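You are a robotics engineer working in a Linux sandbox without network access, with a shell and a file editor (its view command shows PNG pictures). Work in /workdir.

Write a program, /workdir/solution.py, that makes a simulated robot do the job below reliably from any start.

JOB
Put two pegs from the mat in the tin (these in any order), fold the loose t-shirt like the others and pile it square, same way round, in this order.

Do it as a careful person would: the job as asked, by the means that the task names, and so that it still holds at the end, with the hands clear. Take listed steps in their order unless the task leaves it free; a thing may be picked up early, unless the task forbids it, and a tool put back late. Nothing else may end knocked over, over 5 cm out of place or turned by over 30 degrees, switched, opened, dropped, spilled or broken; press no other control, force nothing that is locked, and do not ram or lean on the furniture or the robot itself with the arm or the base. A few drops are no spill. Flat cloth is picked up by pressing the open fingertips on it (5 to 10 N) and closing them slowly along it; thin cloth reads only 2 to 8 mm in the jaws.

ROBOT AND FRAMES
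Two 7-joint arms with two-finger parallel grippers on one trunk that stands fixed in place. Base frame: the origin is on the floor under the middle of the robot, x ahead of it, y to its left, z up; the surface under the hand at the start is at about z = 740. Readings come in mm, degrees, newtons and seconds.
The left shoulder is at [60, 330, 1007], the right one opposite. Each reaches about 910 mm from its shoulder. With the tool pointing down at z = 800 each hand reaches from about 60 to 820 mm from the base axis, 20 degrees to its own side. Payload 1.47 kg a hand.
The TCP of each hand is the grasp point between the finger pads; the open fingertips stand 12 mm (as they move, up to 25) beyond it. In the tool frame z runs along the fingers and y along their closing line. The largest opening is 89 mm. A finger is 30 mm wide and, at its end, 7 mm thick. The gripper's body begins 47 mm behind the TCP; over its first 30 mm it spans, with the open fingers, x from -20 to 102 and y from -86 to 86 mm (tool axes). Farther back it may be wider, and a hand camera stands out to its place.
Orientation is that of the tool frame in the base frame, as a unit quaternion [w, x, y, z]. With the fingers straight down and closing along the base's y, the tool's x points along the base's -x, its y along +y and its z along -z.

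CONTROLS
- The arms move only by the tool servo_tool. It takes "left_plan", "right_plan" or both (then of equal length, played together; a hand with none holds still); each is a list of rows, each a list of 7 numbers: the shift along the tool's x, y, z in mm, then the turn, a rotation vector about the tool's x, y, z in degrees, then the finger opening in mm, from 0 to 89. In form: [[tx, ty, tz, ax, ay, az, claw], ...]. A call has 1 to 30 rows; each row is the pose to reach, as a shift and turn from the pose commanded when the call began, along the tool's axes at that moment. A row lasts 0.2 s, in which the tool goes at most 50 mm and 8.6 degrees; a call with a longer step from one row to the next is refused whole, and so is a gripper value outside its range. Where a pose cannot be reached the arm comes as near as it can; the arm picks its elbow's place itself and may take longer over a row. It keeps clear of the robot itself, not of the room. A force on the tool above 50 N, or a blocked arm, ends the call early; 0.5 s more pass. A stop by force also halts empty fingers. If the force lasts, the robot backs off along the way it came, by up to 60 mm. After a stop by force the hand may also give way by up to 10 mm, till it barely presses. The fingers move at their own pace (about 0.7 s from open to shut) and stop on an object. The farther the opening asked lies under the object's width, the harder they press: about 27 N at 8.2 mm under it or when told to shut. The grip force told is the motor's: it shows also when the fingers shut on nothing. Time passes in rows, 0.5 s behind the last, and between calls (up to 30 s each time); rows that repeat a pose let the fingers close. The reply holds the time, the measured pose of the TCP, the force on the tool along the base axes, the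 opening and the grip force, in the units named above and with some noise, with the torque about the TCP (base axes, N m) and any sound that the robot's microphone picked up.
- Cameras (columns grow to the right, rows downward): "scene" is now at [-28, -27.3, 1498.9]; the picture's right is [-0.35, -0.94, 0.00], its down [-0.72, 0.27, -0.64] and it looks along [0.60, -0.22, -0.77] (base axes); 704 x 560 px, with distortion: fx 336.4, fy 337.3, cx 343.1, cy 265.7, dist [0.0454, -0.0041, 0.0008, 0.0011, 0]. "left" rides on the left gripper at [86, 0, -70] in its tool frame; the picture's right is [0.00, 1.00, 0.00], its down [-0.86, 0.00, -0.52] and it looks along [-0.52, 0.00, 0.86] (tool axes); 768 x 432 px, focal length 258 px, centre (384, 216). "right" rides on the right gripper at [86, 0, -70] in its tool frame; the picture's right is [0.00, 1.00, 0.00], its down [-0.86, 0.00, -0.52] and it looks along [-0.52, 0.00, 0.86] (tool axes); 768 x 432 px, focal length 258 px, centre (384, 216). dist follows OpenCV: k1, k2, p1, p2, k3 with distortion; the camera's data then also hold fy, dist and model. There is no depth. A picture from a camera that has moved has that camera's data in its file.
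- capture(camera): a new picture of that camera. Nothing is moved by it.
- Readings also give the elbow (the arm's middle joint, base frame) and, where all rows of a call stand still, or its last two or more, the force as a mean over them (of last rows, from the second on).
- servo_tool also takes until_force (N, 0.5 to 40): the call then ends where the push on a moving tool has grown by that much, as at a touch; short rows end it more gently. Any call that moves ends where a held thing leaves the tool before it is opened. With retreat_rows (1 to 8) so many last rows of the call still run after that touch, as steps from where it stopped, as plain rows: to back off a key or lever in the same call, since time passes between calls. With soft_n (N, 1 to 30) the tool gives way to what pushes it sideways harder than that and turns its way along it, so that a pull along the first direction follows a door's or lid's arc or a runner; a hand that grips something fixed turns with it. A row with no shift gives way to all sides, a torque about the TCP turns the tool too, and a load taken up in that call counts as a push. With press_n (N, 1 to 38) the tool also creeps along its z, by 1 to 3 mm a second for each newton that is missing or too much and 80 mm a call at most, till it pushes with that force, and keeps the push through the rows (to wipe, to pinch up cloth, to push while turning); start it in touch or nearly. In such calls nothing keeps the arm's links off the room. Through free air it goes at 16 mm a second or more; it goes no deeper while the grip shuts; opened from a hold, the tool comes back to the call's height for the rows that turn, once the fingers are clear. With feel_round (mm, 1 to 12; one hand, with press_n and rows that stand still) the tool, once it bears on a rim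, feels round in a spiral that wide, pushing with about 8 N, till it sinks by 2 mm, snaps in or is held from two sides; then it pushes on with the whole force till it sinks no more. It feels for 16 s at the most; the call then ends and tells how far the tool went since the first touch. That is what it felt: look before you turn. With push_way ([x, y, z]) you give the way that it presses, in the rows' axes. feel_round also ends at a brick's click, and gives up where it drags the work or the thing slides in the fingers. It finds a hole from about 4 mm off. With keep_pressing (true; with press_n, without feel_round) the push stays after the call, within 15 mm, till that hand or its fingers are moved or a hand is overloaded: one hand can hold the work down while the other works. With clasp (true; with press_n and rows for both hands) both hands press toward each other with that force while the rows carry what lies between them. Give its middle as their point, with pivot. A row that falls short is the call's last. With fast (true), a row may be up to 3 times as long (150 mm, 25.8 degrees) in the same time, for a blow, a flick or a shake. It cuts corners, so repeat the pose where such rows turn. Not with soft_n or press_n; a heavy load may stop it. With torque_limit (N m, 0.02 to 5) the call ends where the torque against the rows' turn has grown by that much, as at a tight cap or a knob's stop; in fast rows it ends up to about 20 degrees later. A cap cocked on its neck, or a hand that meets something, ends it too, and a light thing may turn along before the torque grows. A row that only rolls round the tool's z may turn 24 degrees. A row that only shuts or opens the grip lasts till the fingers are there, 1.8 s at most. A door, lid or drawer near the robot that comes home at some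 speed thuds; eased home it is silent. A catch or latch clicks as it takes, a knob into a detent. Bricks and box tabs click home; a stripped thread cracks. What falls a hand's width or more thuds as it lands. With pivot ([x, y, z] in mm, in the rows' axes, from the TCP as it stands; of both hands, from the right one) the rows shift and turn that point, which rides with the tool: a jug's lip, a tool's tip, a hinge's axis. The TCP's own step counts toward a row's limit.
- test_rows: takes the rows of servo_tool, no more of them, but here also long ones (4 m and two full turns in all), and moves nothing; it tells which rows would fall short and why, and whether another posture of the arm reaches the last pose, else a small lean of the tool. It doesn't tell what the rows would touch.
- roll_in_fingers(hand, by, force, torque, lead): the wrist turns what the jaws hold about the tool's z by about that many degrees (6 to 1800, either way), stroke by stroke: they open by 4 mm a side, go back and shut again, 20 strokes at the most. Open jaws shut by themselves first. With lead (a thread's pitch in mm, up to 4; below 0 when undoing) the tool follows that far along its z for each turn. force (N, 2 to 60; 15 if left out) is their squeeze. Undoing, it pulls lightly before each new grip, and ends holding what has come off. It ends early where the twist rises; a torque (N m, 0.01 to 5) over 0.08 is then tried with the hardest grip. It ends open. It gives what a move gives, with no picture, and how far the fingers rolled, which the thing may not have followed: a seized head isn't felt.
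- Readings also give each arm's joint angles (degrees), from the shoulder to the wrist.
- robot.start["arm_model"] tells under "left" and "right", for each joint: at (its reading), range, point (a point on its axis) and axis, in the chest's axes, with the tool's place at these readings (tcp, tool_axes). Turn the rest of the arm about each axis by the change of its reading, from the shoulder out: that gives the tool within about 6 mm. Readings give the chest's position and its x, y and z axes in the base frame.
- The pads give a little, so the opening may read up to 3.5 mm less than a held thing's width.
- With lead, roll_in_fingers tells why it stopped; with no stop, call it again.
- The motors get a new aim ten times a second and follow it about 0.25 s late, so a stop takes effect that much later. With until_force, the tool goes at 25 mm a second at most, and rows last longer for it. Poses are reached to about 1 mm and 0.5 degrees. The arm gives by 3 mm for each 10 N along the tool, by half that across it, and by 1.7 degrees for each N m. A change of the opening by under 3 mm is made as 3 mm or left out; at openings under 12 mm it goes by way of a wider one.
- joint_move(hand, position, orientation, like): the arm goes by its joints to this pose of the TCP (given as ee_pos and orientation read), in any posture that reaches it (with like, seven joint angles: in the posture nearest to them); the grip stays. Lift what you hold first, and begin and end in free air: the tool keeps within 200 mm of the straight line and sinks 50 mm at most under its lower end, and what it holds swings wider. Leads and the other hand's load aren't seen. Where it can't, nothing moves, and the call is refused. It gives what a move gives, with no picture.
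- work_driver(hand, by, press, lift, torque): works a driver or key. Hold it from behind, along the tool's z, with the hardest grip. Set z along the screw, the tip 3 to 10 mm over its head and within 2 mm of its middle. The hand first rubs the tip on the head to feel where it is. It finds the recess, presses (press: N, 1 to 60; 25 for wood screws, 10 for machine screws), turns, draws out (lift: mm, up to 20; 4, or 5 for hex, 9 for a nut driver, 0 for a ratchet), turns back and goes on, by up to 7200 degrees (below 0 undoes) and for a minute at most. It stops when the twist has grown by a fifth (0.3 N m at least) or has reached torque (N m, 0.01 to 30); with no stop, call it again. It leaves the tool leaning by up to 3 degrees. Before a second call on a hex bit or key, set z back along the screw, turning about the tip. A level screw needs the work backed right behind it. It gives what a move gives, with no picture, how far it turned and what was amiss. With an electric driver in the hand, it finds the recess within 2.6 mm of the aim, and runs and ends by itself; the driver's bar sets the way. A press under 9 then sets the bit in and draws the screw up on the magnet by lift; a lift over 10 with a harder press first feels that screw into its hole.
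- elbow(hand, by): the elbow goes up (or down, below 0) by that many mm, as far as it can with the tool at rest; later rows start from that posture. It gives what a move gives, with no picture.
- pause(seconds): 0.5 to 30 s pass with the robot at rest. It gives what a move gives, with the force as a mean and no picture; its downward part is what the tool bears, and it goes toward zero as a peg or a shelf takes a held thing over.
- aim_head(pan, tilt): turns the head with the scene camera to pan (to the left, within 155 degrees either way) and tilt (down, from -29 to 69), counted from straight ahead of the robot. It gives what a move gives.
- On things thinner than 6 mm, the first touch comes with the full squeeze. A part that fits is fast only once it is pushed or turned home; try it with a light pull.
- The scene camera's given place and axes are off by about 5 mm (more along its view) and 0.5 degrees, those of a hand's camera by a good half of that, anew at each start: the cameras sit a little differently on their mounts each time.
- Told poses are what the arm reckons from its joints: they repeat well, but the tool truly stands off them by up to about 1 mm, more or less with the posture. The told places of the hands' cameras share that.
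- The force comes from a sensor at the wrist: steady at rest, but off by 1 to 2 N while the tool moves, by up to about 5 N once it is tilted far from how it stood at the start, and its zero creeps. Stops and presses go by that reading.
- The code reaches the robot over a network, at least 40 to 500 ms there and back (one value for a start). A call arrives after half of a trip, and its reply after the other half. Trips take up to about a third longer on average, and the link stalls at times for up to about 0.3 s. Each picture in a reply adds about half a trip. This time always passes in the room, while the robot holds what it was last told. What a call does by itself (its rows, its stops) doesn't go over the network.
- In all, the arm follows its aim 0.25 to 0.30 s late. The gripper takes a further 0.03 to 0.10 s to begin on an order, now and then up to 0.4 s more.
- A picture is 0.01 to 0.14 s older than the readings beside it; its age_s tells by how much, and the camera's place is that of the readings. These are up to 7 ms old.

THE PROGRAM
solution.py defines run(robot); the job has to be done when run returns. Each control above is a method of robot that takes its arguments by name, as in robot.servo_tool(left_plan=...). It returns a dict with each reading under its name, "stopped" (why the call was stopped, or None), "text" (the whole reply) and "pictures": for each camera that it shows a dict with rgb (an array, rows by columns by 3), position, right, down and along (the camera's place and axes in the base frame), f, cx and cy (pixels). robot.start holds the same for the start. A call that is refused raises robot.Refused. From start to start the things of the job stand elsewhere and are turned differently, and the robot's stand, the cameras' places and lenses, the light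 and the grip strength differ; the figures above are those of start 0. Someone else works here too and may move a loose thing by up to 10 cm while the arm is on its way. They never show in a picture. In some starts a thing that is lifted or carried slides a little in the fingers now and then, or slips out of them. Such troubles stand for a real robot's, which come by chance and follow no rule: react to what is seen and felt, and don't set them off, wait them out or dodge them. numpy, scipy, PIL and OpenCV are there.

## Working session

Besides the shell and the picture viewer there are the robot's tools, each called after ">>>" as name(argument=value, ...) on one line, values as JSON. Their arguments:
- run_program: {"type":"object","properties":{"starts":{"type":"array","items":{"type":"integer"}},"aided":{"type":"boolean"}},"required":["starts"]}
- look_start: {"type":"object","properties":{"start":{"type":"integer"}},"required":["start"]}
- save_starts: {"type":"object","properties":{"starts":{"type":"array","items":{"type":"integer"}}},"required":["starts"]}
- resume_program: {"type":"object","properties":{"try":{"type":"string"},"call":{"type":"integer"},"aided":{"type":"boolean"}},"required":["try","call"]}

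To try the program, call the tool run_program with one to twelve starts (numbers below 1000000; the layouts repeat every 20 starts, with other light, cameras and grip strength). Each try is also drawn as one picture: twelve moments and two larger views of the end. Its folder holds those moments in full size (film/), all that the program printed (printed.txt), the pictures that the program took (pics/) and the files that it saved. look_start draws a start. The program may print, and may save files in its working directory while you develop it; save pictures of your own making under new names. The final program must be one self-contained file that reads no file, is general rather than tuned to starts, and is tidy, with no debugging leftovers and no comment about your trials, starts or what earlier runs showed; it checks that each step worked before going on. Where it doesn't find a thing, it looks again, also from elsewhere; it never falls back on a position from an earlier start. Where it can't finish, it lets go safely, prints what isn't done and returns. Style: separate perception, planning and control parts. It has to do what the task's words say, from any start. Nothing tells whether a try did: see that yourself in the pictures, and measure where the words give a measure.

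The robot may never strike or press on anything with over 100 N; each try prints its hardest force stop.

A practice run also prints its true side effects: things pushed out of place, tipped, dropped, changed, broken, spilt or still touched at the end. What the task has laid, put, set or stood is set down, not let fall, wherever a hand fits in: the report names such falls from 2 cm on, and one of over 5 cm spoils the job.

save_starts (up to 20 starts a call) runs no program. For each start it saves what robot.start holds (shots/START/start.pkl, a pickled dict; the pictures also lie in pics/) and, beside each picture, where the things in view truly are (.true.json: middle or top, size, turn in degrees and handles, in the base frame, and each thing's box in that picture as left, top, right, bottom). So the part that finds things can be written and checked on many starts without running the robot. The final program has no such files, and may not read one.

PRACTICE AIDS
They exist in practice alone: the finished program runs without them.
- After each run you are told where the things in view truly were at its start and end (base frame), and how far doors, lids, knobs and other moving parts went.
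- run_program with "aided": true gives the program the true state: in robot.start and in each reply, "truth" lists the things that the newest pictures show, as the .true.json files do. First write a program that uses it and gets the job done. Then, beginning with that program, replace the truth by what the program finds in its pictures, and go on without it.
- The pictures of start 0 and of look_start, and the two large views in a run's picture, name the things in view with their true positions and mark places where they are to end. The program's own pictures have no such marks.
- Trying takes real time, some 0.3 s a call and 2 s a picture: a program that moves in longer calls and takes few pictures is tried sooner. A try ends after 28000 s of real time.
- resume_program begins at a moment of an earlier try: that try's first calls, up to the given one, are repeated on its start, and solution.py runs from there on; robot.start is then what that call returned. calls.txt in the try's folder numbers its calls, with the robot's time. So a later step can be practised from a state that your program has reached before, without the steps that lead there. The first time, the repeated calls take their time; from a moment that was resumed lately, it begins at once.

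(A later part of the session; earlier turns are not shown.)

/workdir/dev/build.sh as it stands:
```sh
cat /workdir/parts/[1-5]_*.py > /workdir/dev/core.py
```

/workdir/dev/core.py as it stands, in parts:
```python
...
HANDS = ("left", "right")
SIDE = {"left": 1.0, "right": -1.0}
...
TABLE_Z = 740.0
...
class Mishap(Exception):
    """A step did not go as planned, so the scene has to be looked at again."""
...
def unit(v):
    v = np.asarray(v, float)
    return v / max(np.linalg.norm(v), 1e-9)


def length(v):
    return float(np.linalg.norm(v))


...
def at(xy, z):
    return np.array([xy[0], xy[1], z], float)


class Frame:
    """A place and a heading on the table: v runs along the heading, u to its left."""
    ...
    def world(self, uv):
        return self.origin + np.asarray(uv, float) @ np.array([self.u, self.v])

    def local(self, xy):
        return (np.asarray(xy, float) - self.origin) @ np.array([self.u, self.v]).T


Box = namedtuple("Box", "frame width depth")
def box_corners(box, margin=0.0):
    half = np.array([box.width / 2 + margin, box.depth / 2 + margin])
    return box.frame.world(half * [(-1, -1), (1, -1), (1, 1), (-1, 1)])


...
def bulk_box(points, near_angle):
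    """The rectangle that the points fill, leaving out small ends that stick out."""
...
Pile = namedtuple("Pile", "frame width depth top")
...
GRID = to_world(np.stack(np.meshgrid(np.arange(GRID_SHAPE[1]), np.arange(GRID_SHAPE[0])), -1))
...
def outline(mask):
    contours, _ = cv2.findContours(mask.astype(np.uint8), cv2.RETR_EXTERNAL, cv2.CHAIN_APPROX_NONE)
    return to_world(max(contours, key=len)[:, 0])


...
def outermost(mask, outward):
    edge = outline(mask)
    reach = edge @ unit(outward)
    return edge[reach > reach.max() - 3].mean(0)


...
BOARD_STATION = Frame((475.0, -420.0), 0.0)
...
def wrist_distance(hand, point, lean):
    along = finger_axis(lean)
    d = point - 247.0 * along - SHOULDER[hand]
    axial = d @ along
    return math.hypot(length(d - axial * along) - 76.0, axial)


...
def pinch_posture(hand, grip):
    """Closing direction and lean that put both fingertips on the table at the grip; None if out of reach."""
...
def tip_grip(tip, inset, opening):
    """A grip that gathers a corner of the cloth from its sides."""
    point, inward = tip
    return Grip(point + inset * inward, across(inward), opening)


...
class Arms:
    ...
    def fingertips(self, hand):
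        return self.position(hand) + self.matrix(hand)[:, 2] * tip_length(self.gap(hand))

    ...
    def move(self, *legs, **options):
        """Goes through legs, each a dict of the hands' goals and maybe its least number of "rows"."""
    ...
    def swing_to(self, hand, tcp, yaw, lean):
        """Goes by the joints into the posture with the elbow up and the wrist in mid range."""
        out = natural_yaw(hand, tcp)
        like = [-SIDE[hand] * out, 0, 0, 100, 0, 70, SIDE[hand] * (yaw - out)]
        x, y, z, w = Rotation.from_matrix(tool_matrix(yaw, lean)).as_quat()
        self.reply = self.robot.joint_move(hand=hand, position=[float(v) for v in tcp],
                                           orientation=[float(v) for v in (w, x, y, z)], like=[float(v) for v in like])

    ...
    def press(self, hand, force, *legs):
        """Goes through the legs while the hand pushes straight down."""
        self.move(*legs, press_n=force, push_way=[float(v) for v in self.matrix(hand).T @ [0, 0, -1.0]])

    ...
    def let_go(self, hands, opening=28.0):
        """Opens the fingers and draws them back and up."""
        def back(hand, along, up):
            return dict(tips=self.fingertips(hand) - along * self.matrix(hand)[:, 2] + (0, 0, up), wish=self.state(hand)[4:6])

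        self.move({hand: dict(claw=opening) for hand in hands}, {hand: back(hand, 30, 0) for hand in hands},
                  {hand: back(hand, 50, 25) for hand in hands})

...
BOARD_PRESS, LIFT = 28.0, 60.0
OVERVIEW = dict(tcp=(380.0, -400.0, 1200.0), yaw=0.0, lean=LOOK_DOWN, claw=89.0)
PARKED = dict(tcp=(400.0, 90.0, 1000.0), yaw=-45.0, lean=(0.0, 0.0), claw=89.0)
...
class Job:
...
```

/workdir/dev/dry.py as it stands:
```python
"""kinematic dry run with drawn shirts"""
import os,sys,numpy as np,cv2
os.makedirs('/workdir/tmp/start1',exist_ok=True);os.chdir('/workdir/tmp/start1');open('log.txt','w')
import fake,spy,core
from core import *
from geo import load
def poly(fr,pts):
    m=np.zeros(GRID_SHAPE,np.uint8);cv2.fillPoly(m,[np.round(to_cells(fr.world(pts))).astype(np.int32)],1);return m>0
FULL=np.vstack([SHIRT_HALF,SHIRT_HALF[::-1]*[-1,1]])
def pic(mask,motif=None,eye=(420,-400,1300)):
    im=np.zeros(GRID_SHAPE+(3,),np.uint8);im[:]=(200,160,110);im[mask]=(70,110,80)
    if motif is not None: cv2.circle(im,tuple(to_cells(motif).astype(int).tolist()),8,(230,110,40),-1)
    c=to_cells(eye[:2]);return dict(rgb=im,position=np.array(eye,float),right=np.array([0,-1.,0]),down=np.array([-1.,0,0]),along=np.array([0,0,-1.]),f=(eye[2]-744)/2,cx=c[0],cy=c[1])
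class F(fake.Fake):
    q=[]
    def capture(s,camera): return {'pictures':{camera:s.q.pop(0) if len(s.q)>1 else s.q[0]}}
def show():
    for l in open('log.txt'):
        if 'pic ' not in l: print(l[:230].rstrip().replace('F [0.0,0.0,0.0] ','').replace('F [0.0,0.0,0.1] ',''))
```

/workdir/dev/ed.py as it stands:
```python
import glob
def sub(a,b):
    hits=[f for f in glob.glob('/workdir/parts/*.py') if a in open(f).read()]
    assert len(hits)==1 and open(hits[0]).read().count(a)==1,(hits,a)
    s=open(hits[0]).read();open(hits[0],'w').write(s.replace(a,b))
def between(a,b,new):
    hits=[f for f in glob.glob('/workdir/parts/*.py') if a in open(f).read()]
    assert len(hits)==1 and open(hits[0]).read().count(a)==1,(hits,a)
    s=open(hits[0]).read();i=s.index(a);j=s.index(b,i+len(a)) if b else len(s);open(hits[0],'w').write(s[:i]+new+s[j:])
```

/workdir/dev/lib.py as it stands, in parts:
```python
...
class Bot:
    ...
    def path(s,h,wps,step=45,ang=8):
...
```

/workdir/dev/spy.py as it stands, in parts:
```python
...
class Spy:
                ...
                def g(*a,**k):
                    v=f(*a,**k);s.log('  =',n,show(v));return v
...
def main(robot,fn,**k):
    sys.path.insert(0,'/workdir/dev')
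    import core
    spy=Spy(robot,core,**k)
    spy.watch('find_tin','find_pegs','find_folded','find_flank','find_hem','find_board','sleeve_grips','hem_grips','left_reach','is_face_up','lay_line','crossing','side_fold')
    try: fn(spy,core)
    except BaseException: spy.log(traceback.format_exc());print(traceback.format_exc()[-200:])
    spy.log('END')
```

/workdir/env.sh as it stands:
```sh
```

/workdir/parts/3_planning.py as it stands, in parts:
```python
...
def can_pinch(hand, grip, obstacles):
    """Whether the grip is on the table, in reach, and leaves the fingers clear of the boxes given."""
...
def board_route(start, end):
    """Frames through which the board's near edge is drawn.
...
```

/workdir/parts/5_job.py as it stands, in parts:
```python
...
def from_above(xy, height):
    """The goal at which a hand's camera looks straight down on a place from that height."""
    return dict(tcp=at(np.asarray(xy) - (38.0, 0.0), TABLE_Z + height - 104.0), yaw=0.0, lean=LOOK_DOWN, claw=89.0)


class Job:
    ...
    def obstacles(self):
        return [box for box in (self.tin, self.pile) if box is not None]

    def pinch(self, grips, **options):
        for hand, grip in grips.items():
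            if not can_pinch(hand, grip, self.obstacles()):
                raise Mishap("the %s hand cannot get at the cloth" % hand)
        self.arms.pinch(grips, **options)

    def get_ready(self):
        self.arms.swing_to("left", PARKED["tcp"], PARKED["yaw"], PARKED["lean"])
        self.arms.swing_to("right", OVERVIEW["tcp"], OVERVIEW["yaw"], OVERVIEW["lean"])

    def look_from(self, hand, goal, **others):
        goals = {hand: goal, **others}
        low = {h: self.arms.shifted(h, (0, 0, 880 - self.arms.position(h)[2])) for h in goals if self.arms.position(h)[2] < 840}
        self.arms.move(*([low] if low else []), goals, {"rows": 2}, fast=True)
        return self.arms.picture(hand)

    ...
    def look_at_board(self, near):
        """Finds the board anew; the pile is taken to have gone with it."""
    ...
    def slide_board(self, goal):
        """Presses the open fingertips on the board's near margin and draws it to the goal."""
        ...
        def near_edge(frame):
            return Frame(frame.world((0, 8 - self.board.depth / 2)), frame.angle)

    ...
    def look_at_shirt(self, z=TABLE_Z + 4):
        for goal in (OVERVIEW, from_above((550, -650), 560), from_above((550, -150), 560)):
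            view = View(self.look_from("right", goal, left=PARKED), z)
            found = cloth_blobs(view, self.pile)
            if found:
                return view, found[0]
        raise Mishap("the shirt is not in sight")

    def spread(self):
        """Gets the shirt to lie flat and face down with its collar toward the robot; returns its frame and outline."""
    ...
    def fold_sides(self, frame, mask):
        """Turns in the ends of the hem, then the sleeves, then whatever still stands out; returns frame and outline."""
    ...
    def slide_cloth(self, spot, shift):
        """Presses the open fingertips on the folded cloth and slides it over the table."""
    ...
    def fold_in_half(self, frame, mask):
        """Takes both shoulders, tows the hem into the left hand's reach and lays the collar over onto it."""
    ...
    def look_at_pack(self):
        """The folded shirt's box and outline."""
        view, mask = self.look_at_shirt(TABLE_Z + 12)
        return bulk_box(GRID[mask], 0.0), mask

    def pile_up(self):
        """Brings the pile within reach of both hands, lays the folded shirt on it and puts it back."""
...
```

>>> run_program(starts=[7,14,27,34], aided=true)

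```text
start 7: the program ran to its end; ended at 40 s after 19 calls; force stops 0; side effects: none; picture: runs/014_start7/film.png
truly, at the start (base frame, mm): peg middle [492.0, 16.0, 756.0], turned -68.0 degrees; tin top [601.0, 32.0, 752.0], turned -82.0 degrees; peg middle [432.0, 8.0, 756.0], turned -93.0 degrees; green t-shirt middle [506.0, -385.0, 775.0], its own corners (two of the hem, then the upper outer ends) [[587.0, -390.0, 742.0], [511.0, -408.0, 741.0], [489.0, -287.0, 741.0], [567.0, -458.0, 743.0]], the middle of its top edge [415.0, -332.0, 741.0], 17% lying open; mat middle [531.0, 22.0, 744.0], turned -82.0 degrees; tin middle [601.0, 32.0, 768.0], turned -82.0 degrees
truly, at the end (base frame, mm): peg middle [492.0, 16.0, 756.0], turned -68.0 degrees; tin top [601.0, 32.0, 752.0], turned -82.0 degrees; peg middle [432.0, 8.0, 756.0], turned -93.0 degrees; green t-shirt middle [506.0, -385.0, 775.0], its own corners (two of the hem, then the upper outer ends) [[587.0, -390.0, 742.0], [511.0, -408.0, 741.0], [489.0, -287.0, 741.0], [567.0, -458.0, 743.0]], the middle of its top edge [415.0, -332.0, 741.0], 17% lying open; mat middle [531.0, 22.0, 744.0], turned -82.0 degrees; tin middle [601.0, 32.0, 768.0], turned -82.0 degrees; folded green t-shirt middle [496.0, -750.0, 779.0], turned -108.0 degrees; folded green t-shirt middle [506.0, -749.0, 758.0], turned -111.0 degrees; cream linen board middle [502.0, -749.0, 744.0], turned -109.0 degrees

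start 14: the program ran to its end; ended at 53 s after 26 calls; force stops 0; side effects: none; picture: runs/014_start14/film.png
truly, at the start (base frame, mm): peg middle [460.0, -24.0, 756.0], turned -88.0 degrees; tin top [626.0, 14.0, 752.0], turned -77.0 degrees; peg middle [518.0, -11.0, 756.0], turned -63.0 degrees; green t-shirt middle [506.0, -385.0, 775.0], its own corners (two of the hem, then the upper outer ends) [[587.0, -389.0, 742.0], [511.0, -408.0, 741.0], [490.0, -287.0, 741.0], [567.0, -458.0, 743.0]], the middle of its top edge [415.0, -332.0, 741.0], 17% lying open; mat middle [557.0, -2.0, 744.0], turned -77.0 degrees; tin middle [626.0, 14.0, 768.0], turned -77.0 degrees
truly, at the end (base frame, mm): peg middle [460.0, -24.0, 756.0], turned -88.0 degrees; tin top [626.0, 14.0, 752.0], turned -77.0 degrees; peg middle [518.0, -11.0, 756.0], turned -63.0 degrees; green t-shirt middle [506.0, -385.0, 775.0], its own corners (two of the hem, then the upper outer ends) [[587.0, -389.0, 742.0], [511.0, -408.0, 741.0], [490.0, -287.0, 741.0], [567.0, -458.0, 743.0]], the middle of its top edge [415.0, -332.0, 741.0], 17% lying open; mat middle [557.0, -2.0, 744.0], turned -77.0 degrees; tin middle [626.0, 14.0, 768.0], turned -77.0 degrees; folded green t-shirt middle [491.0, -773.0, 779.0], turned -104.0 degrees; folded green t-shirt middle [500.0, -775.0, 758.0], turned -106.0 degrees; cream linen board middle [497.0, -772.0, 744.0], turned -105.0 degrees

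start 27: the program ran to its end; ended at 62 s after 33 calls; force stops 0; side effects: none; picture: runs/014_start27/film.png
truly, at the start (base frame, mm): peg middle [492.0, 16.0, 756.0], turned -68.0 degrees; tin top [601.0, 32.0, 752.0], turned -82.0 degrees; peg middle [432.0, 8.0, 756.0], turned -93.0 degrees; green t-shirt middle [506.0, -385.0, 775.0], its own corners (two of the hem, then the upper outer ends) [[587.0, -390.0, 742.0], [511.0, -408.0, 741.0], [489.0, -287.0, 741.0], [567.0, -458.0, 743.0]], the middle of its top edge [415.0, -332.0, 741.0], 17% lying open; mat middle [531.0, 22.0, 744.0], turned -82.0 degrees; tin middle [601.0, 32.0, 768.0], turned -82.0 degrees; folded green t-shirt middle [492.0, -762.0, 779.0], turned -112.0 degrees; folded green t-shirt middle [502.0, -759.0, 758.0], turned -115.0 degrees; cream linen board middle [498.0, -762.0, 744.0], turned -113.0 degrees
truly, at the end (base frame, mm): peg middle [492.0, 16.0, 756.0], turned -68.0 degrees; tin top [601.0, 32.0, 752.0], turned -82.0 degrees; peg middle [432.0, 8.0, 756.0], turned -93.0 degrees; green t-shirt middle [507.0, -384.0, 775.0], its own corners (two of the hem, then the upper outer ends) [[587.0, -389.0, 742.0], [512.0, -407.0, 741.0], [489.0, -287.0, 741.0], [570.0, -456.0, 744.0]], the middle of its top edge [415.0, -332.0, 742.0], 17% lying open; mat middle [531.0, 22.0, 744.0], turned -82.0 degrees; tin middle [601.0, 32.0, 768.0], turned -82.0 degrees; folded green t-shirt middle [500.0, -753.0, 779.0], turned -109.0 degrees; folded green t-shirt middle [510.0, -752.0, 758.0], turned -112.0 degrees; cream linen board middle [506.0, -752.0, 744.0], turned -110.0 degrees

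start 34: the program ran to its end; ended at 38 s after 19 calls; force stops 0; side effects: none; picture: runs/014_start34/film.png
truly, at the start (base frame, mm): peg middle [460.0, -24.0, 756.0], turned -88.0 degrees; tin top [626.0, 14.0, 752.0], turned -77.0 degrees; peg middle [518.0, -11.0, 756.0], turned -63.0 degrees; green t-shirt middle [506.0, -385.0, 775.0], its own corners (two of the hem, then the upper outer ends) [[587.0, -389.0, 742.0], [511.0, -408.0, 741.0], [490.0, -287.0, 741.0], [567.0, -458.0, 743.0]], the middle of its top edge [415.0, -332.0, 741.0], 17% lying open; mat middle [557.0, -2.0, 744.0], turned -77.0 degrees; tin middle [626.0, 14.0, 768.0], turned -77.0 degrees
truly, at the end (base frame, mm): peg middle [460.0, -24.0, 756.0], turned -88.0 degrees; tin top [626.0, 14.0, 752.0], turned -77.0 degrees; peg middle [518.0, -11.0, 756.0], turned -63.0 degrees; green t-shirt middle [506.0, -385.0, 775.0], its own corners (two of the hem, then the upper outer ends) [[587.0, -389.0, 742.0], [511.0, -408.0, 741.0], [490.0, -287.0, 741.0], [567.0, -458.0, 743.0]], the middle of its top edge [415.0, -332.0, 741.0], 17% lying open; mat middle [557.0, -2.0, 744.0], turned -77.0 degrees; tin middle [626.0, 14.0, 768.0], turned -77.0 degrees; folded green t-shirt middle [493.0, -769.0, 779.0], turned -103.0 degrees; folded green t-shirt middle [502.0, -772.0, 758.0], turned -106.0 degrees; cream linen board middle [499.0, -768.0, 744.0], turned -104.0 degrees
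```

```bash
cd /workdir; for s in 7 14 27 34; do echo == $s; grep -E "slide_board( |.press) [0-9]+ [pr]|find_board|Mishap" runs/014_start$s/log.txt | cut -c1-130 | head -12; done
```

```text
== 7
[21|11.8|c6]   = find_board (F(497,-760,-23.1),248.8,308.6)
[39|21.2|c9] slide_board.press 19 press_n r [335,-646,758] gap 90.0 F [0.5,-8.8,29.8] q [-8,17,-38,141,26,24,113]; 
[46|25.4|c12]   = find_board (F(475,-650,-4.0),248.9,308.6)
[69|34.3|c15] slide_board.press 18 press_n r [368,-703,758] gap 90.8 F [-1.3,7.7,28.4] q [-12,29,-38,124,34,36,128]; 
[78|39.4|c19]   = find_board (F(501,-747,-18.9),248.6,308.4)
== 14
[22|11.6|c6]   = find_board (F(491,-771,-17.4),248.5,308.3)
[38|21.2|c9] slide_board.press 17 press_n r [335,-647,759] gap 90.0 F [0.2,-9.3,30.3] q [0,20,-46,140,33,26,108]; 
[46|25.7|c12]   = find_board (F(475,-646,-3.3),248.8,308.8)
[59|33.5|c15] slide_board.press 9 press_n r [354,-728,759] gap 90.4 F [-1.8,8.7,27.1] q [-10,34,-45,121,41,41,114]; 
[66|38.8|c19]   = find_board (F(499,-758,-12.5),248.8,308.7)
[78|46.7|c22] slide_board.press 10 press_n r [356,-732,759] gap 90.7 F [0.6,3.5,27.1] q [-11,34,-44,121,40,39,116]; 
[89|52.3|c26]   = find_board (F(494,-769,-14.9),248.6,308.8)
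== 27
[21|11.3|c6]   = find_board (F(494,-765,-23.3),248.2,308.1)
[39|20.9|c9] slide_board.press 22 press_n r [332,-644,759] gap 89.9 F [-0.6,-7.0,20.2] q [-9,17,-37,142,24,24,114]; 
[45|25.2|c12]   = find_board (F(475,-652,-5.1),248.4,308.2)
[56|32.1|c15] slide_board.press 10 press_n r [333,-642,759] gap 90.4 F [0.0,-5.3,18.1] q [-7,17,-39,142,25,25,113]; 
[64|36.7|c19]   = find_board (F(476,-646,-2.6),248.6,308.1)
[90|45.2|c22] slide_board.press 18 press_n r [362,-706,759] gap 90.4 F [-0.8,6.4,19.1] q [-13,29,-39,125,34,36,126]; 
[98|50.0|c26]   = find_board (F(505,-748,-16.1),248.4,308.5)
[109|57.0|c29] slide_board.press 10 press_n r [365,-707,760] gap 89.9 F [2.5,4.8,18.7] q [-12,30,-40,124,36,37,126]; 
[117|62.0|c33]   = find_board (F(502,-756,-20.4),248.7,308.3)
== 34
[20|11.3|c6]   = find_board (F(498,-773,-17.2),246.0,305.5)
[37|20.0|c9] slide_board.press 17 press_n r [336,-650,759] gap 90.0 F [1.3,-10.8,37.0] q [3,22,-48,140,35,27,106]; 
[44|24.2|c12]   = find_board (F(475,-643,-1.5),246.6,306.1)
[62|32.7|c15] slide_board.press 17 press_n r [362,-732,759] gap 90.7 F [-2.1,9.1,33.6] q [-9,36,-46,119,42,42,115]; 
[69|37.5|c19]   = find_board (F(502,-766,-14.2),246.5,305.9)
```

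```bash
cd /workdir; . ./env.sh
cat > tmp/e.py <<'E'
from ed import sub, between
sub('BOARD_PRESS, LIFT = 28.0, 60.0','LIFT = 60.0')
sub('arms.press("right", BOARD_PRESS,','arms.press("right", 32,')
sub('''            route = board_route(start, near_edge(goal))
''','''            route = board_route(start, near_edge(goal))
            lag = np.sign(route[-1].origin[1] - ([start] + route)[-2].origin[1])
            route[-1] = Frame(route[-1].origin + (0, 8 * lag), route[-1].angle + 2.5 * lag)
''')
sub('''        self.slide_board(BOARD_STATION)
''','''        self.look_at_board(self.board.frame)
        self.home = self.board.frame
        self.slide_board(BOARD_STATION)
''')
E
python3 tmp/e.py; sh dev/build.sh; cat > tmp/d2.py <<'E'
from dry import *
import sys
def exp(sp,core):
    r=sp.r;job=core.Job(sp);job.get_ready();job.pile=Pile(Frame((561,-826),0),210,234,789);job.tin=Box(Frame((570,-30),0),122,122)
    job.board=Box(Frame((567,-823),ANG),250,310)
    fl=Frame((X,Y),1)
    a=FULL.copy();a[:,0]=np.minimum(a[:,0],107);b=a.copy();b[:,0]=np.maximum(b[:,0],-107)
    pack=lambda x,y:pic(poly(Frame((x,y),0),[(-107,0),(107,0),(107,244),(-107,244)]))
    r.q=[pic(poly(fl,FULL)),pic(poly(fl,FULL)),pic(poly(fl,a)),pic(poly(fl,b)),pack(440,Y),pack(650,-345)]
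    def lab(near):
        job.look_from("right", from_above(near.origin + (-30,0), 480), left=PARKED)
        old,new,pile=job.board.frame,near,job.pile.frame
        job.pile=job.pile._replace(frame=Frame(new.world(old.local(pile.origin)),0));job.board=job.board._replace(frame=near)
    job.look_at_board=lab
    flat=job.spread();job.fold_in_half(*job.fold_sides(*flat));job.pile_up()
X,Y,ANG=map(float,sys.argv[1:4])
spy.main(F(1),exp,scene=False);show()
E
python3 tmp/d2.py 290 -345 -20 | cut -c1-200
```

```text
^^^^^^^^^^^^^^^^^^^^^^^^^^^^^^^^^^^
  File "/workdir/dev/core.py", line 783, in pinch
    raise Mishap("the %s hand cannot get at the cloth" % hand)
core.Mishap: the left hand cannot get at the cloth

[0|0.0|c1] joint l [400,90,1000] gap 88.8 q [35,-11,0,124,0,68,-10];
[0|0.0|c2] joint r [380,-400,1200] gap 88.8 q [-13,-49,-3,129,6,70,-16];
[0|1.3|c3] spread.look_at_shirt 3 fast l [400,90,1000] gap 89.0 q [35,-11,0,124,0,68,-10]; r [380,-400,1200] gap 89.0 q [-13,-49,-3,129,6,70,-16];
[0|1.3|c4]   = find_hem F(290,-344,1.0)
[0|3.0|c5] pinch.pinch 5 fast r [764,-179,843] gap 26.0 q [6,57,13,54,-15,65,33];
[0|4.3|c6] pinch.pinch 3 r [764,-179,773] gap 26.0 q [8,61,8,57,-12,57,32];
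[0|6.4|c7] pinch.press 7 press_n r [761,-192,773] gap 3 q [10,59,4,60,-7,55,29];
[0|8.7|c8] fold_hem_ends.fold_over 8 r [742,-279,780] gap 3 q [-17,54,18,76,27,50,-10];
[0|10.0|c9] fold_over.let_go 3 r [735,-306,845] gap 22.0 q [-16,46,12,77,32,58,-11];
[0|10.9|c10] fold_sides.fold_hem_ends 1 r [735,-306,865] gap 22.0 q [-15,45,10,76,32,60,-10];
[0|12.4|c11] pinch.pinch 4 fast r [770,-493,843] gap 26.0 q [-13,56,-3,55,8,61,-33];
[0|13.7|c12] pinch.pinch 3 r [770,-493,773] gap 26.0 q [-13,61,-2,58,7,54,-34];
[0|15.8|c13] pinch.press 7 press_n r [766,-481,773] gap 3 q [-13,59,-1,61,6,52,-32];
[0|18.1|c14] fold_hem_ends.fold_over 8 r [745,-392,780] gap 3 q [16,54,-18,77,-28,48,8];
[0|19.4|c15] fold_over.let_go 3 r [738,-365,845] gap 22.0 q [15,46,-12,78,-32,55,9];
[0|20.3|c16] fold_sides.fold_hem_ends 1 r [738,-365,865] gap 22.0 q [14,44,-10,77,-33,58,8];
[0|22.2|c17] fold_sides.look_at_shirt 6 fast l [400,90,1000] gap 89.0 q [35,-11,0,124,0,68,-10]; r [380,-400,1200] gap 89.0 q [4,-50,-11,129,-6,70,-5];
[0|22.2|c18]   = side_fold (265.9,([408.3, -92.0],[0.0, -1.0],26.0,None))
[0|23.9|c19] pinch.pinch 5 fast r [408,-92,841] gap 26.0 q [17,2,17,137,-1,41,34];
[0|25.2|c20] pinch.pinch 3 r [408,-92,771] gap 26.0 q [24,13,10,139,-5,29,37];
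[0|27.3|c21] pinch.press 7 press_n r [409,-105,771] gap 3 q [29,11,4,141,-2,28,33];
[0|29.8|c22] fold_sides.fold_over 9 r [413,-379,780] gap 3 q [-5,13,-19,139,45,55,-60];
[0|31.1|c23] fold_over.let_go 3 r [414,-407,845] gap 22.0 q [-14,4,-15,136,35,64,-53];
[0|32.8|c24] fold_sides.look_at_shirt 5 fast l [400,90,1000] gap 89.0 q [35,-11,0,124,0,68,-10]; r [380,-400,1200] gap 89.0 q [-21,-49,1,129,12,71,-21];
[1|32.8|c25]   = side_fold (266.2,([415.7, -592.0],[-0.0, 1.0],26.0,None))
[1|34.3|c26] pinch.pinch 4 fast r [416,-592,841] gap 26.0 q [-30,6,-7,133,1,41,-38];
[1|35.6|c27] pinch.pinch 3 r [416,-592,771] gap 26.0 q [-32,15,-4,135,2,30,-39];
[1|37.7|c28] pinch.press 7 press_n r [415,-579,771] gap 3 q [-34,14,-1,136,1,29,-37];
[1|40.2|c29] fold_sides.fold_over 9 r [411,-304,780] gap 3 q [1,10,20,143,-48,53,58];
[1|41.5|c30] fold_over.let_go 3 r [410,-276,845] gap 22.0 q [11,1,16,140,-37,61,50];
[1|43.2|c31] fold_sides.look_at_shirt 5 fast l [400,90,1000] gap 89.0 q [35,-11,0,124,0,68,-10]; r [380,-400,1200] gap 89.0 q [12,-52,-15,129,-12,71,0];
[1|43.2|c32]   = side_fold (107.2,([553.2, -250.2],[0.0, -1.0],26.0,None))
[1|43.2|c32]   = side_fold (107.4,([556.7, -432.8],[-0.0, 1.0],26.0,None))
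[1|45.1|c33] pinch.pinch 6 fast l [331,-265,845] gap 26.0 q [57,39,4,85,21,52,94]; r [331,-425,845] gap 26.0 q [-8,-9,-16,147,5,61,17];
[1|46.4|c34] pinch.pinch 3 l [331,-265,775] gap 26.0 q [58,46,4,86,24,45,90]; r [331,-425,775] gap 26.0 q [-13,2,-10,149,10,47,13];
[1|48.5|c35] pinch.press 7 press_n l [340,-274,775] gap 3 q [59,48,1,81,25,48,90];
[1|50.6|c36] pinch.press 7 press_n r [340,-416,775] gap 3 q [-19,3,-3,149,10,47,14];
[1|50.6|c36]   = left_reach 670.0
[1|52.3|c37] fold_in_half 5 l [266,-268,785] gap 3 q [73,35,-2,107,22,21,98]; r [266,-424,785] gap 3 q [-31,-16,-6,168,22,42,-10];
[1|56.0|c38] fold_in_half 15 l [661,-253,783] gap 3 q [36,71,16,57,32,9,51]; r [670,-417,790] gap 3 q [-16,44,3,84,21,59,18];
[1|57.3|c39] fold_in_half.let_go 3 l [643,-221,840] gap 22.0 q [32,56,19,75,39,6,44]; r [670,-433,861] gap 22.0 q [-17,39,1,80,20,68,19];
[1|59.6|c40] look_at_pack.look_at_shirt 8 fast l [400,90,1000] gap 89.0 q [35,-11,0,124,0,68,-10]; r [380,-400,1200] gap 89.0 q [-16,-49,-1,129,8,70,-18];
[1|61.1|c42] pile_up.slide_cloth 4 fast r [616,-346,843] gap 89.0 q [-12,16,9,127,-7,16,5];
[1|62.2|c43] pile_up.slide_cloth 2 r [616,-346,773] gap 89.0 q [-7,26,4,128,-10,6,7];
[1|66.3|c44] slide_cloth.press 17 press_n r [827,-345,773] gap 89.0 q [-3,61,3,64,-4,35,2];
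[1|67.4|c45] pile_up.slide_cloth 2 r [827,-345,843] gap 89.0 q [-2,57,2,57,-3,48,1];
[1|69.5|c46] pile_up 7 fast l [400,90,1000] gap 89.0 q [35,-11,0,124,0,68,-10]; r [499,-823,1116] gap 89.0 q [-57,23,0,71,27,70,-62];
[1|72.4|c48] pile_up.slide_board 11 fast r [429,-773,865] gap 89.0 q [-37,26,-15,100,9,54,144];
[1|73.9|c49] pile_up.slide_board 4 r [429,-773,765] gap 89.0 q [-43,35,-8,103,8,41,145];
[1|78.6|c50] slide_board.press 20 press_n r [328,-412,765] gap 89.0 q [-24,-9,8,168,5,19,157];
[1|79.7|c51] pile_up.slide_board 2 r [320,-412,855] gap 89.0 q [-22,-31,5,166,4,45,157];
[1|82.6|c52] pile_up.slide_board 11 fast l [400,90,1000] gap 89.0 q [35,-11,0,124,0,68,-10]; r [407,-420,1116] gap 89.0 q [13,-52,-22,142,-17,57,-1];
[1|83.9|c54] look_at_pack.look_at_shirt 3 fast l [400,90,1000] gap 89.0 q [35,-11,0,124,0,68,-10]; r [380,-400,1200] gap 89.0 q [11,-52,-14,129,-11,71,-1];
[1|83.9|c55] Traceback (most recent call last):
  File "/workdir/dev/spy.py", line 62, in main
    try: fn(spy,core)
         ~~^^^^^^^^^^
  File "/workdir/tmp/d2.py", line 15, in exp
    flat=job.spread();job.fold_in_half(*job.fold_sides(*flat));job.pile_up()
                                                               ~~~~~~~~~~~^^
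  File "/workdir/dev/core.py", line 1137, in pile_up
    self.lay_on_pile(*self.look_at_pack())
    ~~~~~~~~~~~~~~~~^^^^^^^^^^^^^^^^^^^^^^
  File "/workdir/dev/core.py", line 1145, in lay_on_pile
    self.pinch({hand: tip_grip((outermost(mask, -inward[hand]), inward[hand]), 18, 44.0) for hand in HANDS},
    ~~~~~~~~~~^^^^^^^^^^^^^^^^^^^^^^^^^^^^^^^^^^^^^^^^^^^^^^^^^^^^^^^^^^^^^^^^^^^^^^^^^^^^^^^^^^^^^^^^^^^^^^
               surface=TABLE_Z + 8, anchored=False)
               ^^^^^^^^^^^^^^^^^^^^^^^^^^^^^^^^^^^^
  File "/workdir/dev/core.py", line 783, in pinch
    raise Mishap("the %s hand cannot get at the cloth" % hand)
core.Mishap: the left hand cannot get at the cloth

[1|83.9|c55] END
```

```bash
cd /workdir; . ./env.sh; sed -i "s/'side_fold')/'side_fold','can_pinch')/" dev/spy.py; cat > tmp/t1.py <<'E'
from core import *
for x,y in((663,-251),(650,-251),(663,-235),(680,-235)):
    inw=unit((1,-1));g=tip_grip((np.array([x,y])-18*inw,inw),18,44.)
    print(x,y,pinch_posture('left',g),[round(wrist_distance('left',at(g.spot,765),a*inw)) for a in(30,42,50,60)])
E
python3 tmp/t1.py; python3 tmp/d2.py 290 -345 -20 | grep -A3 c54; sed -i "s/'side_fold','can_pinch')/'side_fold')/" dev/spy.py
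```

```text
663 -251 None [651, 625, 616, 614]
650 -251 (array([0.70710678, 0.70710678]), array([ 27.57716447, -27.57716447])) [642, 616, 607, 605]
663 -235 (array([0.70710678, 0.70710678]), array([ 27.57716447, -27.57716447])) [640, 614, 605, 603]
680 -235 None [653, 627, 617, 615]
[1|83.9|c54] look_at_pack.look_at_shirt 3 fast l [400,90,1000] gap 89.0 q [35,-11,0,124,0,68,-10]; r [380,-400,1200] gap 89.0 q [11,-52,-14,129,-11,71,-1];
[1|83.9|c55]   = can_pinch False
[1|83.9|c55] Traceback (most recent call last):
  File "/workdir/dev/spy.py", line 62, in main
```

```bash
cd /workdir; . ./env.sh; cat > tmp/e.py <<'E'
from ed import sub, between
sub('''PACK_STATION = np.array([650.0, -345.0])
BOARD_STATION = Frame((475.0, -420.0), 0.0)
''','''PACK_X, BOARD_X = 648.0, 465.0
''')
sub('for angle in range(0, 43, 3):','for angle in range(0, 52, 3):')
sub('''def lay_line(tin, pile, room):
    """The y along which the shirt is laid: between tin and pile, near the left hand, but with that much room to the tin."""
    left = box_corners(tin)[:, 1].min() if tin is not None else -150.0
    return float(min(left - room, max((left + box_corners(pile)[:, 1].max()) / 2, -340.0)))
''','''def free_up_to(tin):
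    """The y at which the free middle of the table ends on the left."""
    return float(box_corners(tin)[:, 1].min()) if tin is not None else -150.0


def lay_line(tin, pile, room):
    """The y along which the shirt is laid: between tin and pile, near the left hand, but with that much room to the tin."""
    left = free_up_to(tin)
    return min(left - room, max((left + box_corners(pile)[:, 1].max()) / 2, -340.0))


def pack_grips(pack, mask):
    """A grip on each end of the folded shirt's fold."""
    inward = {hand: unit(pack.frame.v - SIDE[hand] * pack.frame.u) for hand in HANDS}
    return {hand: tip_grip((outermost(mask, -inward[hand]), inward[hand]), 18, 44.0) for hand in HANDS}
''')
sub('''    def look_at_shirt(self, z=TABLE_Z + 4):
        for goal in (OVERVIEW, from_above''','''    def look_at_shirt(self, z=TABLE_Z + 4, first=OVERVIEW):
        for goal in (first, from_above''')
between('''    def look_at_pack(self):''','''        held = {hand: frame.local(arms.fingertips(hand)[:2]) for hand in HANDS}
        turn''','''    def look_at_pack(self, near):
        """The folded shirt's box and outline."""
        view, mask = self.look_at_shirt(TABLE_Z + 12, from_above(near, 440))
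        return bulk_box(GRID[mask], 0.0), mask

    def slide_pack(self, goal, near):
        """Slides the folded shirt till the middle of its fold is at the goal and both hands get at the fold's ends."""
        for attempt in range(4):
            pack, mask = self.look_at_pack(near)
            shift = goal - pack.frame.world((0, -pack.depth / 2))
            if length(shift) < 16 + 6 * attempt and all(can_pinch(hand, grip, self.obstacles()) for hand, grip in pack_grips(pack, mask).items()):
                return pack, mask
            self.slide_cloth(pack.frame.world((0, np.sign(shift[0]) * (pack.depth / 2 - 60))), shift)
            near = goal + (40, 0)
        raise Mishap("the folded shirt does not slide to its place")

    def pile_up(self):
        """Brings the pile within reach of both hands, lays the folded shirt on it and puts it back."""
        line = min(free_up_to(self.tin) - 175, -300.0)
        self.slide_pack(np.array([PACK_X, line]), (540, line))
        self.look_at_board(self.board.frame)
        self.home = self.board.frame
        self.slide_board(Frame((BOARD_X, line), 0))
        self.lay_on_pile(*self.slide_pack(np.array([PACK_X, self.pile.frame.origin[1]]), (PACK_X + 40, line)))
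        self.look_at_board(self.board.frame)
        self.slide_board(self.home)

    def lay_on_pile(self, pack, mask):
        """Takes the folded shirt by both ends of its fold and draws it toward the robot onto the pile."""
        arms, frame = self.arms, pack.frame
        inward = {hand: unit(frame.v - SIDE[hand] * frame.u) for hand in HANDS}
        self.pinch(pack_grips(pack, mask), surface=TABLE_Z + 8, anchored=False)
''')
sub('''        self.arms.move(*([low] if low else []), goals, {"rows": 2}, fast=True)
''','''        self.arms.move(*([low] if low else []), goals, {"rows": 2}, fast=True)
        for h in goals:
            self.arms.untwist(h)
''')
sub('''    def shifted(self, hand, shift, **goal):''','''    def untwist(self, hand):
        """Brings the elbow back up if it has wandered far to a side."""
        if abs(self.reply[hand + "_joint angles"][2]) > 70:
            state = self.state(hand)
            with contextlib.suppress(self.robot.Refused):
                self.swing_to(hand, state[:3], state[3], state[4:6])

    def shifted(self, hand, shift, **goal):''')
sub('import math\n','import contextlib\nimport math\n')
E
python3 tmp/e.py; sh dev/build.sh; sed -i 's/pack(440,Y),pack(650,-345)/pack(440,Y),pack(650,-303)/' tmp/d2.py;  python3 tmp/d2.py 290 -345 -20 | cut -c1-200 | sed -n '/c39/,$p'
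```

```text
[1|57.3|c39] fold_in_half.let_go 3 l [643,-221,840] gap 22.0 q [32,56,19,75,39,6,44]; r [670,-433,861] gap 22.0 q [-17,39,1,80,20,68,19];
[1|59.6|c40] look_at_pack.look_at_shirt 8 fast l [400,90,1000] gap 89.0 q [35,-11,0,124,0,68,-10]; r [502,-300,1076] gap 89.0 q [-4,-30,7,139,3,40,2];
[1|60.9|c42] slide_pack.slide_cloth 3 fast r [617,-346,843] gap 89.0 q [-4,17,2,125,2,21,-6];
[1|62.0|c43] slide_pack.slide_cloth 2 r [617,-346,773] gap 89.0 q [-4,26,2,125,2,11,-7];
[1|66.1|c44] slide_cloth.press 17 press_n r [825,-300,773] gap 89.0 q [3,62,-1,59,1,41,0];
[1|67.2|c45] slide_pack.slide_cloth 2 r [825,-300,843] gap 89.0 q [3,56,-1,58,1,48,0];
[1|68.7|c46] look_at_pack.look_at_shirt 4 fast l [400,90,1000] gap 89.0 q [35,-11,0,124,0,68,-10]; r [650,-300,1076] gap 89.0 q [5,0,-2,111,-3,38,5];
[1|70.6|c48] pile_up 6 fast l [400,90,1000] gap 89.0 q [35,-11,0,124,0,68,-10]; r [499,-823,1116] gap 89.0 q [-43,24,-19,70,36,73,-66];
[1|73.5|c50] pile_up.slide_board 11 fast r [429,-773,865] gap 89.0 q [-35,27,-18,100,10,54,143];
[1|75.0|c51] pile_up.slide_board 4 r [429,-773,765] gap 89.0 q [-42,36,-9,103,9,41,144];
[1|80.7|c52] slide_board.press 25 press_n r [318,-292,765] gap 89.0 q [-16,-14,30,171,19,20,173];
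[1|81.8|c53] pile_up.slide_board 2 r [310,-292,855] gap 89.0 q [-10,-39,21,169,18,49,173];
[1|84.7|c54] pile_up.slide_board 11 fast l [400,90,1000] gap 89.0 q [35,-11,0,124,0,68,-10]; r [397,-300,1116] gap 89.0 q [30,-54,-14,144,-24,61,25];
[1|86.2|c56] look_at_pack.look_at_shirt 4 fast l [400,90,1000] gap 89.0 q [35,-11,0,124,0,68,-10]; r [650,-300,1076] gap 89.0 q [27,0,-23,111,-3,38,5];
[2|87.9|c58] pinch.pinch 5 fast l [659,-211,852] gap 44.0 q [41,57,2,63,2,27,-5]; r [661,-395,847] gap 44.0 q [1,33,-9,92,6,56,-55];
[2|89.2|c59] pinch.pinch 3 l [659,-211,782] gap 44.0 q [41,64,1,62,2,21,-5]; r [661,-395,777] gap 44.0 q [-1,39,-6,94,5,47,-54];
[2|91.3|c60] pinch.press 7 press_n l [660,-210,782] gap 3 q [41,64,1,62,3,21,-6];
[2|93.4|c61] pinch.press 7 press_n r [660,-394,777] gap 3 q [-4,39,-3,94,2,47,-52];
[2|95.3|c62] pile_up.lay_on_pile 6 l [642,-210,871] gap 3 q [43,56,-1,58,2,40,-3]; r [634,-402,872] gap 3 q [-17,20,6,111,23,40,-73];
[2|99.2|c63] pile_up.lay_on_pile 16 l [351,-206,823] gap 3 q [103,36,-41,129,-4,-19,36]; r [341,-410,823] gap 3 q [-33,-15,-10,166,65,48,-141];
[2|100.5|c64] lay_on_pile.let_go 3 l [327,-183,881] gap 40.0 q [118,25,-52,137,9,-13,22]; r [317,-433,881] gap 40.0 q [-44,-28,-10,165,48,60,-129];
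[2|102.4|c65] pile_up 6 fast l [400,90,1000] gap 89.0 q [103,-25,-59,123,-22,72,9]; r [397,-300,1116] gap 89.0 q [-47,-65,29,142,42,72,-31];
[2|105.1|c67] pile_up.slide_board 10 fast r [318,-300,865] gap 89.0 q [-66,-89,65,160,67,97,132];
[2|106.6|c68] pile_up.slide_board 4 r [318,-300,765] gap 89.0 q [-63,-87,89,165,89,86,133];
[2|112.3|c69] slide_board.press 25 press_n r [429,-781,765] gap 89.0 q [-173,-90,89,96,91,91,111];  right out of reach 28 at [ 429. -781.  765.] right out of reach 27 at [ 429. -781.  765.]
[2|112.3|c69] Traceback (most recent call last):
  File "/workdir/dev/spy.py", line 62, in main
    try: fn(spy,core)
         ~~^^^^^^^^^^
  File "/workdir/tmp/d2.py", line 15, in exp
    flat=job.spread();job.fold_in_half(*job.fold_sides(*flat));job.pile_up()
                                                               ~~~~~~~~~~~^^
  File "/workdir/dev/core.py", line 1169, in pile_up
    self.slide_board(self.home)
    ~~~~~~~~~~~~~~~~^^^^^^^^^^^
  File "/workdir/dev/core.py", line 950, in slide_board
    arms.press("right", 32, {"rows": 3}, *legs, {"rows": 1})
    ~~~~~~~~~~^^^^^^^^^^^^^^^^^^^^^^^^^^^^^^^^^^^^^^^^^^^^^^
  File "/workdir/dev/core.py", line 744, in press
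    self.move(*legs, press_n=force, push_way=[float(v) for v in self.matrix(hand).T @ [0, 0, -1.0]])
    ~~~~~~~~~^^^^^^^^^^^^^^^^^^^^^^^^^^^^^^^^^^^^^^^^^^^^^^^^^^^^^^^^^^^^^^^^^^^^^^^^^^^^^^^^^^^^^^^
  File "/workdir/dev/core.py", line 696, in move
    raise Mishap(stopped or "a pose was out of reach")
core.Mishap: a pose was out of reach

[2|112.3|c69] END
```

```bash
cd /workdir; . ./env.sh; cat > tmp/e.py <<'E'
from ed import sub, between
sub('line = min(free_up_to(self.tin) - 175, -300.0)','line = min(free_up_to(self.tin) - 175, -325.0)')
sub('frame.world((0, 8 - self.board.depth / 2))','frame.world((-50, 8 - self.board.depth / 2))')
sub('to(pile, 30, top + 35, 5, 40), to(pile, 0, top + 16, 3, 45)','to(pile, 30, top + 35, 5, 30), to(pile, 0, top + 16, 3, 30)')
E
python3 tmp/e.py; sh dev/build.sh; cat > solution.py <<'E'
import sys
def exp(spy,core):
    from core import Frame,at,unit,HANDS,SIDE,np
    job=core.Job(spy);job.get_ready();a=job.arms
    def m(x,y,z,ang): return {"right":dict(tips=np.array([x,y,z]),yaw=ang-180,lean=(1,0),claw=89)}
    for ang in (-20,15):
        job.look_from("right",core.from_above((500,-820),480),left=core.PARKED)
        a.move(m(380,-850,860,ang),fast=True);a.move({**m(318,-560,830,ang*.35),'rows':10},{**m(318,-367,770,2.5),'rows':9})
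        job.look_from("right",core.from_above((435,-325),480),left=core.PARKED)
        job.look_from("right",core.from_above((690,-325),440),left=core.PARKED)
        inw={h:unit((1,-SIDE[h])) for h in HANDS}
        def to(x,z,l): return {h:dict(tips=np.array([x,-325+SIDE[h]*95,z]),wish=l*inw[h],yaw=-45*SIDE[h],claw=40) for h in HANDS}
        a.move(to(661,900,10),fast=True);a.move(to(480,900,25),to(350,885,30));a.let_go(HANDS,40)
        job.look_from("right",core.from_above((435,-325),480),left=core.PARKED)
        a.move(m(318,-375,860,-3),fast=True);a.move(m(318,-375,770,-3))
        a.move({**m(318,-560,830,ang*.35),'rows':9},{**m(380,-850,860,ang),'rows':10})
def run(robot):
    sys.path.insert(0,'/workdir/dev')
    import spy
    spy.main(robot,exp,limit=900,scene=False)
E
```

```text
(no output)
```

>>> run_program(starts=[6])

```text
start 6: the program ran to its end; ended at 84 s after 36 calls; force stops 0; side effects: none; picture: runs/015_start6/film.png
truly, at the start (base frame, mm): peg middle [497.0, -64.0, 756.0], turned -69.0 degrees; tin top [606.0, -51.0, 752.0], turned -83.0 degrees; peg middle [437.0, -71.0, 756.0], turned -94.0 degrees; green t-shirt middle [506.0, -385.0, 775.0], its own corners (two of the hem, then the upper outer ends) [[587.0, -389.0, 742.0], [511.0, -408.0, 741.0], [490.0, -287.0, 741.0], [567.0, -458.0, 743.0]], the middle of its top edge [415.0, -332.0, 741.0], 17% lying open; mat middle [537.0, -59.0, 744.0], turned -83.0 degrees; tin middle [606.0, -51.0, 768.0], turned -83.0 degrees
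truly, at the end (base frame, mm): peg middle [497.0, -64.0, 756.0], turned -69.0 degrees; tin top [606.0, -51.0, 752.0], turned -83.0 degrees; peg middle [437.0, -71.0, 756.0], turned -94.0 degrees; green t-shirt middle [506.0, -385.0, 775.0], its own corners (two of the hem, then the upper outer ends) [[587.0, -389.0, 742.0], [511.0, -408.0, 741.0], [490.0, -287.0, 741.0], [567.0, -458.0, 743.0]], the middle of its top edge [415.0, -332.0, 741.0], 17% lying open; folded green t-shirt middle [568.0, -831.0, 779.0], turned -87.0 degrees; folded green t-shirt middle [578.0, -825.0, 758.0], turned -89.0 degrees; cream linen board middle [574.0, -828.0, 744.0], turned -88.0 degrees; mat middle [537.0, -59.0, 744.0], turned -83.0 degrees; tin middle [606.0, -51.0, 768.0], turned -83.0 degrees
```

```bash
cd /workdir; grep -v pic runs/015_start6/log.txt | sed 's/gap [0-9.]* F \[[^]]*\]//g' | cut -c1-200
```

```text
[6|4.0|c1] joint l [400,91,1000]  q [35,-11,0,124,0,68,-10]; 
[11|7.3|c2] joint r [380,-400,1200]  q [-19,-49,0,129,10,70,-20]; 
[15|9.1|c3]  5 fast l [400,89,1000]  q [35,-11,0,123,0,68,-10]; r [462,-820,1117]  q [-29,22,-40,77,43,76,-73]; 
[22|12.4|c5]  10 fast r [380,-851,872]  q [-14,53,-66,86,50,73,114]; 
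[30|17.0|c6]  19 r [317,-366,783]  q [108,55,-101,166,71,58,122]; 
[35|20.2|c7]  12 fast l [400,90,1000]  q [35,-12,0,124,0,67,-9]; r [399,-326,1116]  q [144,58,-158,143,32,65,-26]; 
[43|24.7|c8] joint r [398,-326,1116]  q [1,-52,0,145,0,56,0]; 
[47|26.7|c10]  4 fast l [400,90,1000]  q [35,-11,0,123,0,68,-10]; r [652,-324,1076]  q [1,0,0,111,0,38,0]; 
[54|29.5|c12]  3 fast l [651,-222,917]  q [41,52,3,61,-3,33,-1]; r [659,-423,922]  q [-11,24,0,94,10,56,-62]; 
[58|32.5|c13]  7 l [344,-223,905]  q [72,18,-9,116,-21,19,37]; r [342,-426,903]  q [-25,-35,-12,164,30,50,-100]; 
[63|34.6|c14] let_go 3 l [324,-205,972]  q [73,8,-8,118,-20,27,36]; r [325,-443,971]  q [-31,-42,-12,156,24,65,-96]; 
[66|36.4|c15]  5 fast l [400,90,1000]  q [62,-12,-25,123,-6,68,-5]; r [397,-326,1116]  q [-40,-60,24,143,34,66,-28]; 
[73|39.5|c17]  9 fast r [319,-376,872]  q [-78,-78,62,160,61,87,123]; 
[77|41.4|c18]  2 r [318,-374,782]  q [-57,-27,59,169,45,33,142]; 
[84|46.2|c19]  19 r [376,-850,871]  q [-85,36,33,89,-20,60,154]; 
[90|49.4|c20]  12 fast l [401,89,999]  q [62,-12,-25,123,-6,68,-5]; r [462,-820,1116]  q [-112,50,90,77,-34,72,-32]; 
[94|52.1|c21] joint r [462,-820,1117]  q [-61,18,3,78,27,70,-65]; 
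[101|54.9|c23]  8 fast r [380,-850,871]  q [-38,35,-26,89,18,60,96]; 
[108|59.5|c24]  19 r [317,-367,781]  q [-6,-18,-2,172,-2,24,170]; 
[114|62.7|c25]  12 fast l [400,90,1000]  q [62,-13,-24,124,-6,68,-5]; r [399,-326,1116]  q [36,-57,-21,143,-30,64,26]; 
[119|64.9|c27]  4 fast l [400,90,1000]  q [62,-13,-24,124,-6,68,-5]; r [652,-324,1077]  q [56,0,-56,111,0,38,1]; 
[125|67.7|c29]  3 fast l [653,-220,918]  q [52,53,-15,61,19,34,-11]; r [660,-422,922]  q [22,30,-42,93,32,62,-75]; 
[130|70.7|c30]  7 l [342,-222,904]  q [93,20,-30,117,-4,17,25]; r [341,-431,905]  q [2,-45,-43,164,1,45,-79]; 
[134|72.8|c31] let_go 3 l [324,-205,971]  q [98,9,-34,118,-12,26,31]; r [324,-449,972]  q [-2,-52,-38,156,0,61,-76]; 
[136|74.6|c32]  5 fast l [400,90,1000]  q [87,-17,-47,123,-13,69,1]; r [398,-324,1116]  q [-12,-53,9,145,12,57,-9]; 
[142|77.6|c34]  9 fast r [317,-376,872]  q [-61,-55,52,163,45,66,137]; 
[145|79.1|c35]  2 r [318,-374,782]  q [-56,-26,57,169,43,33,144]; 
[151|83.7|c36]  19 r [379,-851,871]  q [-83,36,31,88,-18,61,117]; 
[151|83.7|c36] END
```

```bash
cd /workdir; . ./env.sh
cat > tmp/e.py <<'E'
from ed import sub, between
sub('''    def slide_board(self, goal):
        """Presses the open fingertips on the board's near margin and draws it to the goal."""''','''    def slide_board(self, goal, turn=0):
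        """Presses the open fingertips on the board's near margin and draws it to the goal.

        With the hand turned by 180 degrees its camera keeps clear of a higher pile.
        """''')
sub('yaw=edge.angle - 180,','yaw=edge.angle - turn,')
sub('self.slide_board(self.home)','self.slide_board(self.home, 180)')
E
python3 tmp/e.py; sh dev/build.sh; python3 tmp/d2.py 290 -345 -20 | cut -c1-160 | tail -8; cat > solution.py <<'E'
import sys
def exp(spy,core):
    core.LIFT=(60,120)[spy.id%2]
    if spy.id%3==2: core.Job.fold_hem_ends=lambda *a:None
    job=core.Job(spy)
    try: job.run()
    finally:
        spy.log('ALL',[(t['name'][:9],t.get('centre'),t.get('yaw')) for t in spy.all])
def run(robot):
    sys.path.insert(0,'/workdir/dev')
    import spy
    spy.main(robot,exp,limit=5000)
E
```

```text
[2|115.5|c76] lay_on_pile.let_go 3 l [338,-218,892] gap 40.0 q [73,18,-10,118,-23,17,40]; r [328,-447,892] gap 40.0 q [-39,-32,-4,162,35,53,-110];
[2|117.2|c77] pile_up 5 fast l [400,90,1000] gap 89.0 q [44,-11,-8,124,-2,68,-8]; r [397,-325,1116] gap 89.0 q [-42,-61,25,143,36,67,-30];
[2|119.9|c79] pile_up.slide_board 10 fast r [318,-375,865] gap 89.0 q [-66,-60,57,162,51,70,129];
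[2|121.4|c80] pile_up.slide_board 4 r [318,-375,765] gap 89.0 q [-63,-22,67,169,48,28,137];
[2|126.9|c81] slide_board.press 24 press_n r [412,-828,765] gap 89.0 q [-53,41,-2,94,3,45,146];
[2|128.0|c82] pile_up.slide_board 2 r [404,-825,855] gap 89.0 q [-54,31,-2,93,2,55,146];
[2|131.1|c83] pile_up.slide_board 12 fast l [400,90,1000] gap 89.0 q [37,-11,-1,124,0,68,-10]; r [499,-823,1116] gap 89.0 q [-66,23,13,71,21,68,-59];
[2|131.1|c84] END
```

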